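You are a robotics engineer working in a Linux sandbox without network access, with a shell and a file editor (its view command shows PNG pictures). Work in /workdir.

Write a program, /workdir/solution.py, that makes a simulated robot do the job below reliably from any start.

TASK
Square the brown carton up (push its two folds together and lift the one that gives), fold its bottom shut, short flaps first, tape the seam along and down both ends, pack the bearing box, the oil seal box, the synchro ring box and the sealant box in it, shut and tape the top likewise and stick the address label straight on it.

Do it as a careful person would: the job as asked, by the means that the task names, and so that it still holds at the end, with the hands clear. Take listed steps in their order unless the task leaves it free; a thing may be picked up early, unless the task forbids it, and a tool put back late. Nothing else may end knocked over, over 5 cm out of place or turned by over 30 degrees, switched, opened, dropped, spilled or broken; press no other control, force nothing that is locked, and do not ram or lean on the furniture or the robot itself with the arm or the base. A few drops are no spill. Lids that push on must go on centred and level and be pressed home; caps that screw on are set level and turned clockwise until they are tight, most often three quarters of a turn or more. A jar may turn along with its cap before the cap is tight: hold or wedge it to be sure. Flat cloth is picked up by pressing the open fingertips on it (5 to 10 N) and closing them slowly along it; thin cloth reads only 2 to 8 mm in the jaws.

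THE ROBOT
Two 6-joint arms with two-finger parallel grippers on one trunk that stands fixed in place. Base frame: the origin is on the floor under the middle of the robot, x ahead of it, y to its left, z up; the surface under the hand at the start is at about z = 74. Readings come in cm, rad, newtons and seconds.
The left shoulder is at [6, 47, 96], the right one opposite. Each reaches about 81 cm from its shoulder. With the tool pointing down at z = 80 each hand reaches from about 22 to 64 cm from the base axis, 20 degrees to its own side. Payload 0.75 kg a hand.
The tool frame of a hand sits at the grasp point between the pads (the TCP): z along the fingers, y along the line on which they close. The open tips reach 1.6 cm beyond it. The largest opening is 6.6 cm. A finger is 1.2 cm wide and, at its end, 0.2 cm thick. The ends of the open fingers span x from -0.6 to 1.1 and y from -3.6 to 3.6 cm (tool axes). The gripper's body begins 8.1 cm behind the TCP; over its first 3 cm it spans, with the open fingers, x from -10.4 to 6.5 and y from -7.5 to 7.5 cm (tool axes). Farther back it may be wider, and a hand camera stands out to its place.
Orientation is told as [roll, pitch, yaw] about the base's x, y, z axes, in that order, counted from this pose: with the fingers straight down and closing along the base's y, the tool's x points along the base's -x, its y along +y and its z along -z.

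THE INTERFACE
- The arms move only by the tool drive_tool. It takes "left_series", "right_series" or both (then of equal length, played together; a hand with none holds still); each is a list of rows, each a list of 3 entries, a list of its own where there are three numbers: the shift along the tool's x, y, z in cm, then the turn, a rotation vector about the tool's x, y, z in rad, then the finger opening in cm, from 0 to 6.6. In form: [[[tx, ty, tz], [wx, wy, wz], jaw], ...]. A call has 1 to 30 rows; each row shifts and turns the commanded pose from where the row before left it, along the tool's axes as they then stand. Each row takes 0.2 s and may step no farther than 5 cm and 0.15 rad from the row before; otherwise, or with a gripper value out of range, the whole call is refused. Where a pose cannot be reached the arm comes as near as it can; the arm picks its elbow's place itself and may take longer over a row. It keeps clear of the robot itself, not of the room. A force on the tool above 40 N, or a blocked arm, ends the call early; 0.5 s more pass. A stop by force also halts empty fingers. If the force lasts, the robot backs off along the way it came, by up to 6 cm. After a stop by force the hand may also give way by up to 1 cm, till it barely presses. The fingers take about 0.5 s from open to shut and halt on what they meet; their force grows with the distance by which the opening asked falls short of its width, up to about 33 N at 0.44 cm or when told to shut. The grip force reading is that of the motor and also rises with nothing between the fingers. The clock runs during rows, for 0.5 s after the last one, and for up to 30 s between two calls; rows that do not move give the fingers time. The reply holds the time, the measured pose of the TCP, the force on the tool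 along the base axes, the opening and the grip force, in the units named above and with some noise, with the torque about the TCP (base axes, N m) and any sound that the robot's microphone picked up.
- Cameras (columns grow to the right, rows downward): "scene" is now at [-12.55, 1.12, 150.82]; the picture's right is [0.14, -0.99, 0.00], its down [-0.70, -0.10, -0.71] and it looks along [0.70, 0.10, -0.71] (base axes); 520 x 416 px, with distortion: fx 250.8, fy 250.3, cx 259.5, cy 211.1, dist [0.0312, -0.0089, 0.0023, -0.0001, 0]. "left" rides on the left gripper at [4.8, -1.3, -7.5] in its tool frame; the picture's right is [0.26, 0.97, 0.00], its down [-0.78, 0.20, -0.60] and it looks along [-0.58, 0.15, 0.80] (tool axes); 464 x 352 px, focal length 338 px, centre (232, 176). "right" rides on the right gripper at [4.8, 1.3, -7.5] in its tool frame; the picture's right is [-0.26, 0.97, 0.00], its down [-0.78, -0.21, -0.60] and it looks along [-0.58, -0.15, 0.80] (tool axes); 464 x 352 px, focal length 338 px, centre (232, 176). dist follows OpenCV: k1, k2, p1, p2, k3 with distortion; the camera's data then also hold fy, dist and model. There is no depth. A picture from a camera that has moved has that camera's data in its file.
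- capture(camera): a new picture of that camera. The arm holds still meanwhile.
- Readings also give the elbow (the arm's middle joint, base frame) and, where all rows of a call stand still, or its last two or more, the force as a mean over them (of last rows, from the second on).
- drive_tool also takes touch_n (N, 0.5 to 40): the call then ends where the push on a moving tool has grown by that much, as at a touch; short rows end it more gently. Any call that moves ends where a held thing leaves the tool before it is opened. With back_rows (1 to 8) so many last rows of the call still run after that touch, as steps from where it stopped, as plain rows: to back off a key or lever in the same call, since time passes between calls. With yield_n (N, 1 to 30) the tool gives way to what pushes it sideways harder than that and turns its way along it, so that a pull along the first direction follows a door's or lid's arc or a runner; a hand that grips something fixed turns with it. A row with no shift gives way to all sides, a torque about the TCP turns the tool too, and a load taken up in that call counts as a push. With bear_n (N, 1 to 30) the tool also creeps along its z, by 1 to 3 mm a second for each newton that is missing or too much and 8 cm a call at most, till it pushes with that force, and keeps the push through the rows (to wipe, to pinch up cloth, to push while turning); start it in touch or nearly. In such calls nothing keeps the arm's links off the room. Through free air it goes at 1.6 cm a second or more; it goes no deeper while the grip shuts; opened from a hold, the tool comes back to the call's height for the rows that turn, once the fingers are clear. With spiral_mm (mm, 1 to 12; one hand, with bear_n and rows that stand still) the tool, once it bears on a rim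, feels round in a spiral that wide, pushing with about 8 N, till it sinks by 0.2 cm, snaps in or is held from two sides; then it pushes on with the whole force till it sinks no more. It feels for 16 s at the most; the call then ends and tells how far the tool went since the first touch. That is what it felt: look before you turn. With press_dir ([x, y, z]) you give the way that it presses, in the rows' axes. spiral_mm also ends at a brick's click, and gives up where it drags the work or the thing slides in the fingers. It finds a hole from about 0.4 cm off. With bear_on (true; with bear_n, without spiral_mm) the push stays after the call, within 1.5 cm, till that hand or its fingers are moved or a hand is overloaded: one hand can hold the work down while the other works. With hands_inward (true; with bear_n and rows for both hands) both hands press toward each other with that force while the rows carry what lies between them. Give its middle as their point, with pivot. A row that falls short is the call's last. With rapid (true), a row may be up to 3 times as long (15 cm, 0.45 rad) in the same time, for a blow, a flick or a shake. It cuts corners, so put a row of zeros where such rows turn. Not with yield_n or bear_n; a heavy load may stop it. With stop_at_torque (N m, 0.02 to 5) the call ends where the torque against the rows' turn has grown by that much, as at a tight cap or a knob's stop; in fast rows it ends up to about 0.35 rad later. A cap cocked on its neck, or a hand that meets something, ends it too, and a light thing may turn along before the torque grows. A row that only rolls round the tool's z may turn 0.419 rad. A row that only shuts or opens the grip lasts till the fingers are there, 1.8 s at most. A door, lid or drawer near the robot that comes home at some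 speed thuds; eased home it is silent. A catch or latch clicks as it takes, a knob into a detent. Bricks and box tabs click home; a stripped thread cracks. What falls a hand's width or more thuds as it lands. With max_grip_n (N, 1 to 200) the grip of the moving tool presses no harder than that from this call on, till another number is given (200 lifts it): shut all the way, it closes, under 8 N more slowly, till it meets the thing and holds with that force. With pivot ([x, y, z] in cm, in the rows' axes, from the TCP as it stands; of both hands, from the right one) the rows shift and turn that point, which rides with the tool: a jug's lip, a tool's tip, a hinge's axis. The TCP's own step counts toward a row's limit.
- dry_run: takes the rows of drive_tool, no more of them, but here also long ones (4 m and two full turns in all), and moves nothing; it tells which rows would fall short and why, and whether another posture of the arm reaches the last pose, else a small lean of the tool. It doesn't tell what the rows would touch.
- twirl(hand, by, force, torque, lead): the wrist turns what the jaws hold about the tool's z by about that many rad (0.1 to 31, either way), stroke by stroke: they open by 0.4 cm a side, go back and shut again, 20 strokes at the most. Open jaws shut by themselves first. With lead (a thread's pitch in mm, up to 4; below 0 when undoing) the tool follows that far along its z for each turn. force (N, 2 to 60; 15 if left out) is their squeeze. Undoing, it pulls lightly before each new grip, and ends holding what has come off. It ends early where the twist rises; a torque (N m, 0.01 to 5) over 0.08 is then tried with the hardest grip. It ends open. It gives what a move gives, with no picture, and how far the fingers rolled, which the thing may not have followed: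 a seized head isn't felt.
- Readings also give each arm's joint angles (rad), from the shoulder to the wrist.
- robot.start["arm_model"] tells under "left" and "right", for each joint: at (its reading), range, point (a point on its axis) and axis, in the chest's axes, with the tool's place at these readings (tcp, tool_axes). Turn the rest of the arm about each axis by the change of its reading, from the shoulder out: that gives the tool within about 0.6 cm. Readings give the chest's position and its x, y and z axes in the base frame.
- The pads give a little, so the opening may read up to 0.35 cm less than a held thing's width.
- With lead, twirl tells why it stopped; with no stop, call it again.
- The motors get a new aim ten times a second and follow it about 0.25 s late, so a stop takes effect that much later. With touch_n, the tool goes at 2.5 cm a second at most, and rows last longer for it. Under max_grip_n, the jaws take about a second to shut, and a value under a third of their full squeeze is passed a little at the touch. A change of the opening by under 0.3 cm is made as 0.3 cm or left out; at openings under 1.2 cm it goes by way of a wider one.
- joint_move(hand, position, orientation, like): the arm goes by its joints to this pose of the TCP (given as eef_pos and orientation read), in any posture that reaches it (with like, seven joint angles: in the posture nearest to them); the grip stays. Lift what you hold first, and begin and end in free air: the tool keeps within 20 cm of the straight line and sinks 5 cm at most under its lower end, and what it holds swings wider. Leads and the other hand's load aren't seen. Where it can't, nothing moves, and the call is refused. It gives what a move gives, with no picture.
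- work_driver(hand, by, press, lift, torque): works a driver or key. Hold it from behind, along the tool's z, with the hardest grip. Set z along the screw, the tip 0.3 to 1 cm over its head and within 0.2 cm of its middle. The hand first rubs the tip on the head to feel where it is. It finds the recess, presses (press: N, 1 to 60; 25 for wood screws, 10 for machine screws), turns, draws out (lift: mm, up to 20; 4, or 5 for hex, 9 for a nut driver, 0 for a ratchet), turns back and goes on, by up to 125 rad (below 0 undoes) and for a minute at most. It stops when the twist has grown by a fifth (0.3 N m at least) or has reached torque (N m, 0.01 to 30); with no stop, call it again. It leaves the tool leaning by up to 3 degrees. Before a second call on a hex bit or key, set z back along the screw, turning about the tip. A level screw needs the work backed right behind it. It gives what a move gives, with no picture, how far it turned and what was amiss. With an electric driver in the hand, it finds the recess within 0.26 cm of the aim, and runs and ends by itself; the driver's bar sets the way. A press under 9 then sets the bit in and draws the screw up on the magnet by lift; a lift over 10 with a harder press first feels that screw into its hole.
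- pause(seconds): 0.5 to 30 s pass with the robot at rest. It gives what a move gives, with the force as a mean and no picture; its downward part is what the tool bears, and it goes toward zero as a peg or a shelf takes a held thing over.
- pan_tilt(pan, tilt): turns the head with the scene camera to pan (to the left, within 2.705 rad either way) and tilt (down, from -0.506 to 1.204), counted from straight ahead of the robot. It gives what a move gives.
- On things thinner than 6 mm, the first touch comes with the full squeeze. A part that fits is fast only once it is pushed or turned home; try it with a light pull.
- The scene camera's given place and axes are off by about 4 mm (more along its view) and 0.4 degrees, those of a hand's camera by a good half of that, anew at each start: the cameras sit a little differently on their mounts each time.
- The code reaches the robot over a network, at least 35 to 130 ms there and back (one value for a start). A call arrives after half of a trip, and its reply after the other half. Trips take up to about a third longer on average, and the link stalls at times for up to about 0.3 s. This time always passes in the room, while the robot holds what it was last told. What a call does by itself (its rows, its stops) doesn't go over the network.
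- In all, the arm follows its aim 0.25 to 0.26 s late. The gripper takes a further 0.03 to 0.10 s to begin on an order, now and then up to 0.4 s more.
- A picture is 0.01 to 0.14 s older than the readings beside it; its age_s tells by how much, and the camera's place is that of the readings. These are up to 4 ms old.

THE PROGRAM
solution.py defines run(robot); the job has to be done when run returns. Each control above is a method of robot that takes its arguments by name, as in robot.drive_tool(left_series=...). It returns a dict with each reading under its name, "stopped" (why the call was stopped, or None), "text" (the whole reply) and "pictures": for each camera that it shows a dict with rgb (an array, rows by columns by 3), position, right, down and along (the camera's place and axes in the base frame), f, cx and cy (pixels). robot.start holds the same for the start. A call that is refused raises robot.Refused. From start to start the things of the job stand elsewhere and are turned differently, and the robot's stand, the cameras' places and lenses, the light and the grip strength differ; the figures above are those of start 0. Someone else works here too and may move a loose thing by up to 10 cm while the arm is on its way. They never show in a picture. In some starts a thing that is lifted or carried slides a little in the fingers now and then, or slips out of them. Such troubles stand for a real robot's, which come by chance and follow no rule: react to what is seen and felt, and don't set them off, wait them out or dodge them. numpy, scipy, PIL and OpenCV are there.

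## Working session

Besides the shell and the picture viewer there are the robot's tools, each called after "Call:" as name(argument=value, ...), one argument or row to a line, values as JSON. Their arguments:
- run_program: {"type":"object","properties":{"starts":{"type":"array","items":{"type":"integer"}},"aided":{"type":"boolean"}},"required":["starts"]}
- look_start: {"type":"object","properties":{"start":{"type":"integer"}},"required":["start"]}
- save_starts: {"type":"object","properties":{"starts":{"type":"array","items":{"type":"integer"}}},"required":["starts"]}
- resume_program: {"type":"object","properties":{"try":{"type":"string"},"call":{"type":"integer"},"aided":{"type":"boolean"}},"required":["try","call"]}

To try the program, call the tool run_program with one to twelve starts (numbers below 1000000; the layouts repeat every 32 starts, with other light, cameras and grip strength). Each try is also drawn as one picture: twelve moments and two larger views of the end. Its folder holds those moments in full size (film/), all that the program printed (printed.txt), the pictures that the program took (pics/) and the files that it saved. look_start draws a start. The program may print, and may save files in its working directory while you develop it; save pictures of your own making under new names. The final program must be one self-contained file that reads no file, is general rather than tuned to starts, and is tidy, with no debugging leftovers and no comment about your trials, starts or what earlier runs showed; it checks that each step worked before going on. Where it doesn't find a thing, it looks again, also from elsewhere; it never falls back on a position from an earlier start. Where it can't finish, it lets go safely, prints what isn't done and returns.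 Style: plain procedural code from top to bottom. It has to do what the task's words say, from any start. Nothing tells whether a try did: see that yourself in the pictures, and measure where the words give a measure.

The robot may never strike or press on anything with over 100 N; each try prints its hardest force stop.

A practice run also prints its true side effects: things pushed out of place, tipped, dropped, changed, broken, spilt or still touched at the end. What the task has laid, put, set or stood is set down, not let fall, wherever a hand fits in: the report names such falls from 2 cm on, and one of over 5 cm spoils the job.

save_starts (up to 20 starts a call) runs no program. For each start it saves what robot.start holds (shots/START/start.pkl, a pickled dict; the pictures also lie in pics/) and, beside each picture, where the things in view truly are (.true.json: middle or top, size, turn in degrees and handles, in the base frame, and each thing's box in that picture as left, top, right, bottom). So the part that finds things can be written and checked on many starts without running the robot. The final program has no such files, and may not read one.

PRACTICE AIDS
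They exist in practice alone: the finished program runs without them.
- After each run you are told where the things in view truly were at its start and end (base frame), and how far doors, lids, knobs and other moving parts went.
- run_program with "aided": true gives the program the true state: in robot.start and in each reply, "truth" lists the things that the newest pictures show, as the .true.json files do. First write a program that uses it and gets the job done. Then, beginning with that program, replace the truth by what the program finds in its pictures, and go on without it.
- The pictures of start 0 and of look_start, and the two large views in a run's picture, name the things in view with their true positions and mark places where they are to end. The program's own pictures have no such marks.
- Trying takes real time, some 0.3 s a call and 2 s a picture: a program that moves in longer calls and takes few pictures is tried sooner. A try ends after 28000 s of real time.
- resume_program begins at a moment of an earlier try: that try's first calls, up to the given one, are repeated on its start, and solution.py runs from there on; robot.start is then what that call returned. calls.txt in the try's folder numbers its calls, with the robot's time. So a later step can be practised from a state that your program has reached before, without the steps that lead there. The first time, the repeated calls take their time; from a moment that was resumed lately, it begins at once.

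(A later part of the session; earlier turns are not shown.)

```bash
cd /workdir && wc -l src/*.py && cat dev/mk.sh
```

```text
  332 src/a_core.py
   53 src/b_truth.py
   84 src/c_open.py
  107 src/d_flaps.py
   74 src/e_tape.py
   80 src/z_dbg.py
  730 total
#!/bin/bash
# mk.sh < body  -> solution.py from src/*.py (or $PARTS)
cd /workdir; { cat ${PARTS:-src/*.py}; cat; } > solution.py; python3 -m py_compile solution.py && rm -rf __pycache__
```

```bash
cd /workdir && cat src/a_core.py src/b_truth.py src/z_dbg.py
```

```text
"""Erect, tape, pack, close and label a carton with a two-armed robot. Lengths in cm, angles in rad."""
import cv2
import numpy as np
from scipy import ndimage, optimize
from scipy.spatial.transform import Rotation

TABLE = 74.0
UP = np.array([0.0, 0.0, 1.0])
HANDS = ('left', 'right')
SIDE = {'left': 1, 'right': -1}

# The arms
SHOULDER = {'left': np.array([6.0, 47.0, 96.0]), 'right': np.array([6.0, -47.0, 96.0])}
UPPER_ARM, FOREARM, WRIST_TO_TCP, ELBOW_KINK = 30.59, 30.0, 20.0, 0.196
TCP_TO_TIP = 1.6
OPEN = 6.6
POINTING_DOWN = np.diag([-1.0, 1.0, -1.0])
# Balls that cover a hand, in tool axes: x, y, z, radius
HAND_BALLS = np.array([[0, s * y, z, r] for s in (-1, 1) for y, z, r in
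                       ((0.3, 0.6, 1.0), (3.3, 0.6, 1.0), (1.5, -2, 1.6), (4.0, -2, 1.6), (2, -5.5, 2.3),
                        (4.8, -5.5, 2.3), (2, -10.3, 3.0), (5.4, -10.3, 3.0))]
                      + [[-8, 0, -11, 3.0], [-4.5, 0, -13.5, 3.0], [4.8, 0, -9, 2.2], [0, 0, -15, 3.8], [0, 0, -20, 3.8]])

# The carton, measured between its creases
LENGTH, WIDTH, HEIGHT, FLAP, CARD = 22.0, 15.0, 10.1, 7.5, 0.35

state = {}


class Failed(Exception):
    """A step can't be done; the message says which."""


# ---------------------------------------------------------------- geometry

def vec(*values):
    return np.array(values, float)


def unit(v):
    return np.asarray(v, float) / np.linalg.norm(v)


def level(v):
    return np.asarray(v, float) * (1, 1, 0)


def heading(angle):
    return vec(np.cos(angle), np.sin(angle), 0)


def bearing(v):
    return np.arctan2(v[1], v[0])


def wrap(angle, period=2 * np.pi):
    return (angle + period / 2) % period - period / 2


def turn(axis, angle):
    return Rotation.from_rotvec(unit(axis) * angle).as_matrix()


def rotvec(R):
    return Rotation.from_matrix(R).as_rotvec()


def frame(z, y):
    z = unit(z)
    y = unit(y - z * (y @ z))
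    return np.stack([np.cross(y, z), y, z], 1)


def tilted(toward, tilt, roll=0.0):
    """Tool axes with the fingers tilted from straight down toward a level direction, closing level at roll 0."""
    return frame(-UP * np.cos(tilt) + toward * np.sin(tilt), np.cross(UP, toward)) @ turn(UP, roll)


def tip_at(point, R, *jaw):
    """The pose that has the middle of the fingertips at a point."""
    return (np.asarray(point, float) - TCP_TO_TIP * R[:, 2], R) + jaw


# ---------------------------------------------------------------- kinematics

def joints_for(hand, p, R, flip=False):
    """Waist, shoulder, elbow and three wrist angles for a pose."""
    wrist = p - WRIST_TO_TCP * R[:, 2] - SHOULDER[hand]
    bend = np.arccos(np.clip((wrist @ wrist - UPPER_ARM ** 2 - FOREARM ** 2) / (2 * UPPER_ARM * FOREARM), -1, 1))
    lean = (np.arctan2(np.hypot(*wrist[:2]), wrist[2])
            - np.arctan2(FOREARM * np.sin(bend), UPPER_ARM + FOREARM * np.cos(bend)))
    M = (turn(UP, bearing(wrist)) @ turn((0, 1, 0), lean + bend)).T @ R
    twist, pitch, roll = np.arctan2(M[1, 2], M[0, 2]), np.arccos(np.clip(M[2, 2], -1, 1)), np.arctan2(M[2, 1], -M[2, 0])
    if flip:
        twist, pitch, roll = wrap(twist + np.pi), -pitch, wrap(roll + np.pi)
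    return vec(bearing(wrist), lean - ELBOW_KINK, bend + ELBOW_KINK, twist, pitch, roll)


def slack(hand, p, R, flip=False):
    """How far a pose is inside the joint ranges; below 0 it is out of reach."""
    q = joints_for(hand, p, R, flip)
    return min(1.2 - q[1], q[2] - 0.55, 3.0 - q[2], 3.05 - abs(q[3]), 2.15 - q[4], q[4] + 1.8, 3.05 - abs(q[5]))


def arm_at(hand, q):
    """TCP, tool axes and the forearm's direction for rows of joint angles."""
    q = np.atleast_2d(q)
    upper = Rotation.from_euler('ZY', np.stack([q[:, 0], q[:, 1] + ELBOW_KINK], 1)).as_matrix()
    fore = Rotation.from_euler('ZY', np.stack([q[:, 0], q[:, 1] + q[:, 2]], 1)).as_matrix()
    R = fore @ Rotation.from_euler('ZYZ', q[:, 3:]).as_matrix()
    p = SHOULDER[hand] + UPPER_ARM * upper[:, :, 2] + FOREARM * fore[:, :, 2] + WRIST_TO_TCP * R[:, :, 2]
    return p, R, fore[:, :, 2]


def arm_balls(hand, q):
    """Centres (rows by balls by 3) and radii of balls that cover the hand and forearm."""
    p, R, fore = arm_at(hand, q)
    centres = p[:, None] + np.einsum('nij,kj->nki', R, HAND_BALLS[:, :3])
    forearm = centres[:, -1:] - fore[:, None] * vec(6, 12, 18, 24, 30)[:, None]
    return np.concatenate([centres, forearm], 1), np.r_[HAND_BALLS[:, 3], [3.6] * 5]


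def clearance(hand, q):
    """For rows of joint angles, the least distance to the furniture, the things and the other arm."""
    centres, radii = arm_balls(hand, q)
    nearest = np.full(len(centres), 99.0)
    for middle, axes, size in state['obstacles'].values():
        outside = np.abs((centres - middle) @ axes) - np.asarray(size) / 2
        distance = np.linalg.norm(np.maximum(outside, 0), axis=2) + np.minimum(outside.max(2), 0)
        nearest = np.minimum(nearest, (distance - radii).min(1))
    others, other_radii = arm_balls(other(hand), joints(other(hand)))
    between = np.linalg.norm(centres[:, :, None] - others[0], axis=3) - radii[:, None] - other_radii
    return np.minimum(nearest, between.min((1, 2)))


# ---------------------------------------------------------------- readings

def other(hand):
    return 'left' if hand == 'right' else 'right'


def measured(hand):
    reply = state['reply']
    return (np.array(reply[hand + '_eef_pos'], float),
            Rotation.from_euler('xyz', reply[hand + '_orientation']).as_matrix() @ POINTING_DOWN)


def tip(hand):
    p, R = measured(hand)
    return p + TCP_TO_TIP * R[:, 2]


def gap(hand):
    return state['reply'][hand + '_finger_gap']


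def joints(hand):
    q = state['reply'][hand + '_joint angles']
    sign = -SIDE[hand]
    return vec(sign * q[0], q[1], q[3], sign * q[4], q[5], sign * q[6])


# ---------------------------------------------------------------- motion
# For each hand, 'goal' is the pose wanted, 'trim' the shift and turn added to it against sag and
# friction, and 'aim' the pose that the robot was last told.

def begin(robot):
    state.update(robot=robot, reply=robot.start, goal={}, aim={}, trim={}, jaw={h: OPEN for h in HANDS})
    state['obstacles'] = {'table': (vec(60, 0, TABLE - 10), np.eye(3), (200, 300, 20)),
                          'robot base': (vec(-2.2, 0, 73.3), np.eye(3), (40, 120, 20)),
                          'leaflet and wall': (vec(92, 0, 90), np.eye(3), (40, 300, 32))}
    for hand in HANDS:
        restart(hand, measured(hand))


def restart(hand, pose):
    state['goal'][hand] = state['aim'][hand] = pose
    state['trim'][hand] = np.zeros(6)


def drive(paths, **options):
    """Play rows of (position, axes, opening) for one hand or both; returns why the robot stopped, if it did."""
    for first in range(0, max(map(len, paths.values())), 30):
        series = {}
        for hand, path in paths.items():
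            rows = []
            for p1, R1, jaw in path[first:first + 30]:
                p, R = state['aim'][hand]
                rows.append([(R.T @ (p1 - p)).tolist(), rotvec(R.T @ R1).tolist(), float(jaw)])
                state['aim'][hand] = (p1, R1)
            series[hand + '_series'] = rows
        reply = state['reply'] = state['robot'].drive_tool(**series, **options)
        if reply['stopped'] or 'out of reach' in reply['text']:
            for hand in HANDS if reply['stopped'] else paths:
                restart(hand, measured(hand))
            return reply['stopped'] or 'out of reach'
    return None


def move(speed=12.0, spin=0.6, **arguments):
    """Straight moves: left= and right= take a pose (position, axes[, opening]) or a list of them."""
    routes = {h: arguments.pop(h) for h in HANDS if h in arguments}
    routes = {h: [route] if isinstance(route, tuple) else route for h, route in routes.items()}
    last = {h: state['aim'][h] for h in routes}
    paths = {h: [] for h in routes}
    for i in range(max(map(len, routes.values()))):
        steps = {}
        for hand, route in routes.items():
            p, R, *jaw = route[min(i, len(route) - 1)]
            state['goal'][hand], trim = (p, R), state['trim'][hand]
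            state['jaw'][hand] = jaw[0] if jaw else state['jaw'][hand]
            R = Rotation.from_rotvec(trim[3:]).as_matrix() @ R
            steps[hand] = (p + trim[:3] - last[hand][0], rotvec(last[hand][1].T @ R))
        seconds = max(max(np.linalg.norm(d) / speed, np.linalg.norm(w) / spin) for d, w in steps.values())
        count = max(1, int(np.ceil(seconds / 0.2)))
        for hand, (d, w) in steps.items():
            p, R = last[hand][:2]
            paths[hand] += [(p + d * k / count, R @ Rotation.from_rotvec(w * k / count).as_matrix(), state['jaw'][hand])
                            for k in range(1, count + 1)]
            last[hand] = paths[hand][-1]
    return drive(paths, **arguments)


def correct(hand, pressing=(), gain=0.8):
    """Add what the hand misses its goal by to its trim, except along the directions in which it presses."""
    (p, R), (p_now, R_now) = state['goal'][hand], measured(hand)
    miss = p - p_now
    for direction in pressing:
        miss = miss - direction * (miss @ direction)
    limit = np.repeat([6.5, 0.15], 3)
    state['trim'][hand] = np.clip(state['trim'][hand] + gain * np.r_[miss, rotvec(R @ R_now.T)], -limit, limit)


def steer(hand, poses, speed=8.0, pressing=()):
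    """Go through the poses one call at a time, correcting after each."""
    for pose in poses:
        stopped = move(speed, **{hand: pose})
        if stopped:
            return stopped
        correct(hand, pressing)
    return None


def bear_down(hand, pose):
    """Keep the push that the hand exerts, and add to it till the hand is down at the pose."""
    state['trim'][hand][:3] = state['aim'][hand][0] - pose[0]
    for _ in range(4):
        move(5, **{hand: pose})
        if measured(hand)[0][2] < pose[0][2] + 0.15:
            break
        correct(hand, gain=1.0)


def shifted(hand, by, *jaw):
    p, R = state['goal'][hand]
    return (p + by, R) + jaw


def set_jaw(hand, opening, **options):
    state['jaw'][hand] = opening
    return drive({hand: [state['aim'][hand] + (opening,)] * 4}, **options)


def joint_move(hand, q):
    """Go to joint angles along a straight line in joint space, in halves where the robot refuses the whole."""
    p, R, _ = arm_at(hand, q)
    sign = -SIDE[hand]
    like = [float(a) for a in (sign * q[0], q[1], 0.0, q[2], sign * q[3], q[4], sign * q[5])]
    try:
        state['reply'] = state['robot'].joint_move(
            hand=hand, position=p[0].tolist(), like=like,
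            orientation=Rotation.from_matrix(R[0] @ POINTING_DOWN).as_euler('xyz').tolist())
    except state['robot'].Refused as refusal:
        if np.abs(q - joints(hand)).max() < 0.4:
            raise Failed('the %s arm has no way on: %s' % (hand, refusal))
        joint_move(hand, (q + joints(hand)) / 2)
        joint_move(hand, q)
        return
    restart(hand, measured(hand) if state['reply']['stopped'] else (p[0], R[0]))


def raised(hand, q, lift):
    """Joint angles with the tool higher up, and drawn toward the shoulder as far as that takes."""
    p, R, _ = arm_at(hand, q)
    wrist = p[0] - WRIST_TO_TCP * R[0][:, 2] + lift * UP - SHOULDER[hand]
    wrist[:2] *= min(1.0, np.sqrt(max(57.0 ** 2 - wrist[2] ** 2, 400)) / np.hypot(*wrist[:2]))
    lifted = joints_for(hand, SHOULDER[hand] + wrist + WRIST_TO_TCP * R[0][:, 2], R[0], q[4] < 0)
    if np.abs(lifted[3:] - q[3:]).max() > 1.2 or lifted[4] > 2.1 or np.abs(lifted[3:]).max() > 3.05:
        lifted[3:] = q[3:]
    return lifted


def travel(hand, pose, flip=False):
    """Go from free air to a pose in free air, lifting the way as far as it takes to pass clear of everything."""
    if slack(hand, *pose[:2], flip) < -0.1:
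        raise Failed('the %s arm does not reach %s' % (hand, np.round(pose[0])))
    start, end = joints(hand), joints_for(hand, *pose[:2], flip)
    along = np.linspace(0, 1, 24)[:, None]
    at_start, at_end = clearance(hand, start)[0], clearance(hand, end)[0]
    best = None
    for first, second in sorted(((a, b) for a in range(0, 36, 7) for b in range(0, 36, 7)), key=sum):
        stops = [start] + [raised(hand, q, lift) for q, lift in ((start, first), (end, second)) if lift] + [end]
        q = np.concatenate([a + (b - a) * along for a, b in zip(stops, stops[1:])])
        wanted = np.minimum(4.0, np.minimum(at_start - 0.5 + 6 * np.abs(q - start).max(1),
                                            at_end - 0.5 + 6 * np.abs(q - end).max(1)))
        spare = (clearance(hand, q) - wanted).min()
        if best is None or spare > best[0]:
            best = (spare, stops)
        if spare >= 0:
            break
    for q in best[1][1:]:
        joint_move(hand, q)
    if len(pose) > 2 and pose[2] != state['jaw'][hand]:
        set_jaw(hand, pose[2])


def park(hand):
    """Put a hand up at its own side, out of the way and out of the scene camera's view of the work."""
    travel(hand, (vec(30, 50 * SIDE[hand], 108), tilted(heading(0), 0.5)))


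def feel_table(hand, pose):
    """Lower a hand to a pose that rests on the table; returns how much higher it reads there than expected."""
    p, R = pose[:2]
    steer(hand, [(p + z * UP, R) for z in (3.0, 1.5)])
    height = measured(hand)[0][2]
    for z in np.arange(0.3, -3.0, -0.45):
        move(4, **{hand: (p + z * UP, R)})
        sunk, height = height - measured(hand)[0][2], measured(hand)[0][2]
        if sunk < 0.12 and height < p[2] + 1.2:
            break
    return height - p[2]


# ================= perception from the truth (development only)
BOXES = {'bearing box': (5.2, 5.2, 2.2), 'oil seal box': (5.5, 5.5, 2.0), 'synchro ring box': (5.6, 5.6, 3.0), 'sealant box': (11.5, 3.4, 2.8)}
def head(pan, tilt=0.85):
    state['reply'] = state['robot'].pan_tilt(pan=pan, tilt=tilt)
def survey():
    T = dict(DBG['truth'])
    for pan in (0.2, -0.35):
        head(pan); T.update(truth())
    head(-0.15)
    for name, key, h in (('order board', 'board', 4.0), ('red tape gun', 'gun', None)):
        t = T[name]; size = vec(*t['size']); c = vec(*t['centre'])
        if h: size[2] = h; c[2] = TABLE + h / 2
        state['obstacles'][key] = (c, turn(UP, np.radians(t['yaw'])), size)
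    t = T['red tape gun']; G = turn(UP, np.radians(t['yaw']))
    state['gun'] = (vec(*t['centre']) + G @ vec(14.15, -5.05, 0), G)
    t = T['address label']; f = heading(np.radians(t['yaw'] + 90))
    state['label'] = (vec(*t['centre']) - 5.7 * f, f)
    state['obstacles']['feeder'] = (vec(*t['centre']) + 2.6 * f - 3.75 * UP, turn(UP, bearing(f)), (12, 12, 7.5))
    state['boxes'] = {k: (vec(*T[k]['centre']), np.radians(T[k]['yaw'])) for k in BOXES}
def see_tube():
    """fold A on the table, direction from A to B, wall angle"""
    T = truth(); o, R, th = true_carton(T)
    return level(o) + TABLE * UP, unit(level(R[:, 0])), th
def see_box():
    """centre, level direction of the long axis (away from the robot), flap angles by place"""
    T = truth(); o, R, th = true_carton(T)
    c = o + R @ vec(11 + 7.5 * np.cos(th), 0, 7.5 * np.sin(th))
    f = unit(level(R[:, 0])); s = np.sign(f[0]); f = f * s
    end = 'top' if R[2, 1] > 0 else 'bottom'
    back_left = R[:, 2] @ np.cross(UP, f) > 0
    names = {'far': 'right' if s > 0 else 'left', 'near': 'left' if s > 0 else 'right', 'left': 'back' if back_left else 'front', 'right': 'front' if back_left else 'back'}
    return c, f, {k: np.radians(T.get('%s %s flap' % (v, end), {'now': np.nan})['now']) for k, v in names.items()}
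def gun_in_hand():
    t = DBG['truth']['red tape gun']; p, R = measured('right')
    return R.T @ (vec(*t['centre']) - p), R.T @ (vec(*t['handles'][0]) - p)
def see_gun_in_hand():
    truth('right'); truth()
    c, h = gun_in_hand(); Y = vec(0, 1, 0)
    X = unit((c - h) * vec(1, 0, 1)); G = np.stack([X, Y, np.cross(X, Y)], 1)
    o = c + G @ vec(14.15, -5.05, 0)
    print('grip', G.T @ -o, 'tau', np.degrees(np.arcsin(X[2])).round())
    return G.T @ -o, G.T
def tape_st(tag, top, f):
    T = DBG['truth']; B = np.stack([f, np.cross(UP, f), UP]); p, R = measured('right'); Gm = R @ state['grip'][1].T
    true = ''
    if 'red tape gun' in T:
        t = T['red tape gun']; d = vec(*t['centre']) - vec(*t['handles'][0])
        G = Rot.align_vectors([d, Gm[:, 1]], [vec(9.3, 1.75, 0), vec(0, 1, 0)], weights=[1, 10])[0].as_matrix()
        true = (B @ (vec(*t['centre']) + G @ vec(14.15, -5.05, 0) - top)).round(1)
    o, Rc, th = true_carton(T); mark()
    print('#%d' % DBG['n'], tag, 'nom', (B @ (p - Gm @ state['grip'][0] - top)).round(1), 'true', true, 'trim', state['trim']['right'][:3].round(1), 'gap', gap('right'), 'box', (B @ (o + Rc @ vec(11, 0, 7.5) - top))[:2].round(1), [round(t['now']) for k, t in T.items() if 'flap' in k and t['now'] > 30 and ('front' in k or 'back' in k)])


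# ================= development aids
import pickle, copy, glob, os, sys
np.set_printoptions(precision=2, suppress=True, linewidth=190)
Rot = Rotation
DBG = {'n': 0, 'log': {}, 'calls': [], 'marks': {}}
FROM = ()
class Proxy:
    def __init__(s, r): s.r = r; s.start = r.start; s.Refused = r.Refused
    def __getattr__(s, name):
        f = getattr(s.r, name)
        def g(**k):
            try: out = f(**k)
            except s.Refused as e:
                DBG['n'] += 1; print('REFUSED', name, str(e)[:200]); raise
            DBG['n'] += 1
            if out.get('stopped'): print('#%d STOP' % DBG['n'], name, out['stopped'][:110])
            if 'out of reach' in out['text']: print('#%d OUT OF REACH' % DBG['n'], [l[:150] for l in out['text'].split('\n') if 'out of reach' in l])
            snd = [l[:100] for l in out['text'].split('\n') if 'sound' in l]
            if snd: print('#%d' % DBG['n'], snd)
            DBG['calls'].append((DBG['n'], name, copy.deepcopy(state.get('aim')), {a: b for a, b in k.items() if 'series' not in a}, {a: b for a, b in out.items() if a != 'pictures'}))
            if 'truth' in out: DBG['truth'] = {t['name'].replace('brown carton ', ''): t for t in out['truth']}
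            return out
        return g
def mark(tag=''):
    DBG['log'][DBG['n']] = copy.deepcopy({k: v for k, v in state.items() if k != 'robot'})
    if tag: DBG['marks'][tag] = DBG['n']; print('MARK', tag, 'call', DBG['n'])
def force(h):
    r = state['reply']; return np.array(r.get(h + '_mean force', r[h + '_contact_force']), float)
def rep(tag, *hands):
    mark()
    for h in hands or HANDS:
        p, R = measured(h); a, Ra = state['goal'][h]
        print('#%d %s %s tip' % (DBG['n'], tag, h[0]), tip(h).round(1), 'miss', (p - a).round(1), np.degrees(rotvec(R @ Ra.T)).round(0), 'trim', state['trim'][h][:3].round(1), 'F', force(h).round(0), 'gap', gap(h), 'q', joints(h).round(1))
def truth(cam='scene'):
    state['robot'].capture(camera=cam); mark()
    return DBG.get('truth', {})
def true_carton(T):
    th = None
    for k in ('left wall', 'right wall'):
        if k in T: th = np.radians(T[k]['now'])
    if 'back wall' in T: th = np.radians(180 - T['back wall']['now'])
    if th is None: th = np.pi / 2
    X, Y, Z = np.eye(3); e = vec(np.cos(th), 0, np.sin(th)); ne = vec(-np.sin(th), 0, np.cos(th))
    mid = {'front': (11 * X - .175 * Z, -X, 5.05), 'right': (22 * X + 7.5 * e - .175 * ne, -e, 4.68), 'back': (11 * X + 15 * e + .175 * Z, X, 5.05), 'left': (7.5 * e + .175 * ne, e, 4.68)}
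    m, w = [], []
    for n, (c, ax, d) in mid.items():
        for end, sg in (('bottom', -1), ('top', 1)):
            t = T.get('%s %s flap' % (n, end))
            if t: m += [c + sg * d * Y, c + sg * d * Y - sg * 6 * ax]; w += [vec(*t['pivot']), vec(*t['pivot']) + 6 * vec(*t['axis'])]
        t = T.get(n + ' wall')
        if t: m += [c, c - 6 * Y]; w += [vec(*t['centre']), vec(*t['centre']) + 6 * vec(*t['axis'])]
    if not m:
        t = T['inside']; a = np.radians(t['yaw']); R = turn(UP, a)
        return vec(t['top'][0], t['top'][1], 74.35) + R @ vec(-11, 4.5, 0), R, np.radians(2)
    m, w = np.array(m), np.array(w)
    R = Rot.align_vectors(w - w.mean(0), m - m.mean(0))[0].as_matrix()
    o = w.mean(0) - R @ m.mean(0)
    return o, R, th
def brief(tag='', *hands):
    T = DBG['truth']; mark()
    try: o, R, th = true_carton(T)
    except Exception as e: print(tag, 'no carton truth'); return T, None, None
    c = o + R @ vec(11 + 7.5 * np.cos(th), 0, 7.5 * np.sin(th))
    print('#%d' % DBG['n'], tag, 'A', o.round(1), 'c', c.round(1), 'yaw %.0f up %.0f' % (np.degrees(bearing(R[:, 0])), np.degrees(np.arcsin(R[2, 0]))), 'v', R[:, 1].round(2), 'th %.0f' % np.degrees(th), ' '.join('%s=%.0f' % (k.replace(' bottom flap','B').replace(' top flap','T'), t['now']) for k, t in sorted(T.items()) if 'flap' in k and abs(t['now']) > 1.5), *['%s %s' % (h[0], tip(h).round(1)) for h in hands])
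    return T, c, R
def run(robot):
    begin(Proxy(robot))
    if 'truth' in robot.start: DBG['truth'] = {t['name'].replace('brown carton ', ''): t for t in robot.start['truth']}
    if FROM:
        d = glob.glob('/workdir/runs/%03d_*' % FROM[0])[0]
        old = pickle.load(open(d + '/log.pkl', 'rb'))
        state.update(old['log'][FROM[1]]); DBG['n'] = FROM[1]
        DBG['log'] = {k: v for k, v in old['log'].items() if k <= FROM[1]}
        if 'left_eef_pos' in robot.start: state['reply'] = robot.start
    try: main(state['robot'])
    except Failed as e: print('FAILED', e)
    finally:
        mark(); pickle.dump(DBG, open('log.pkl', 'wb'))
```

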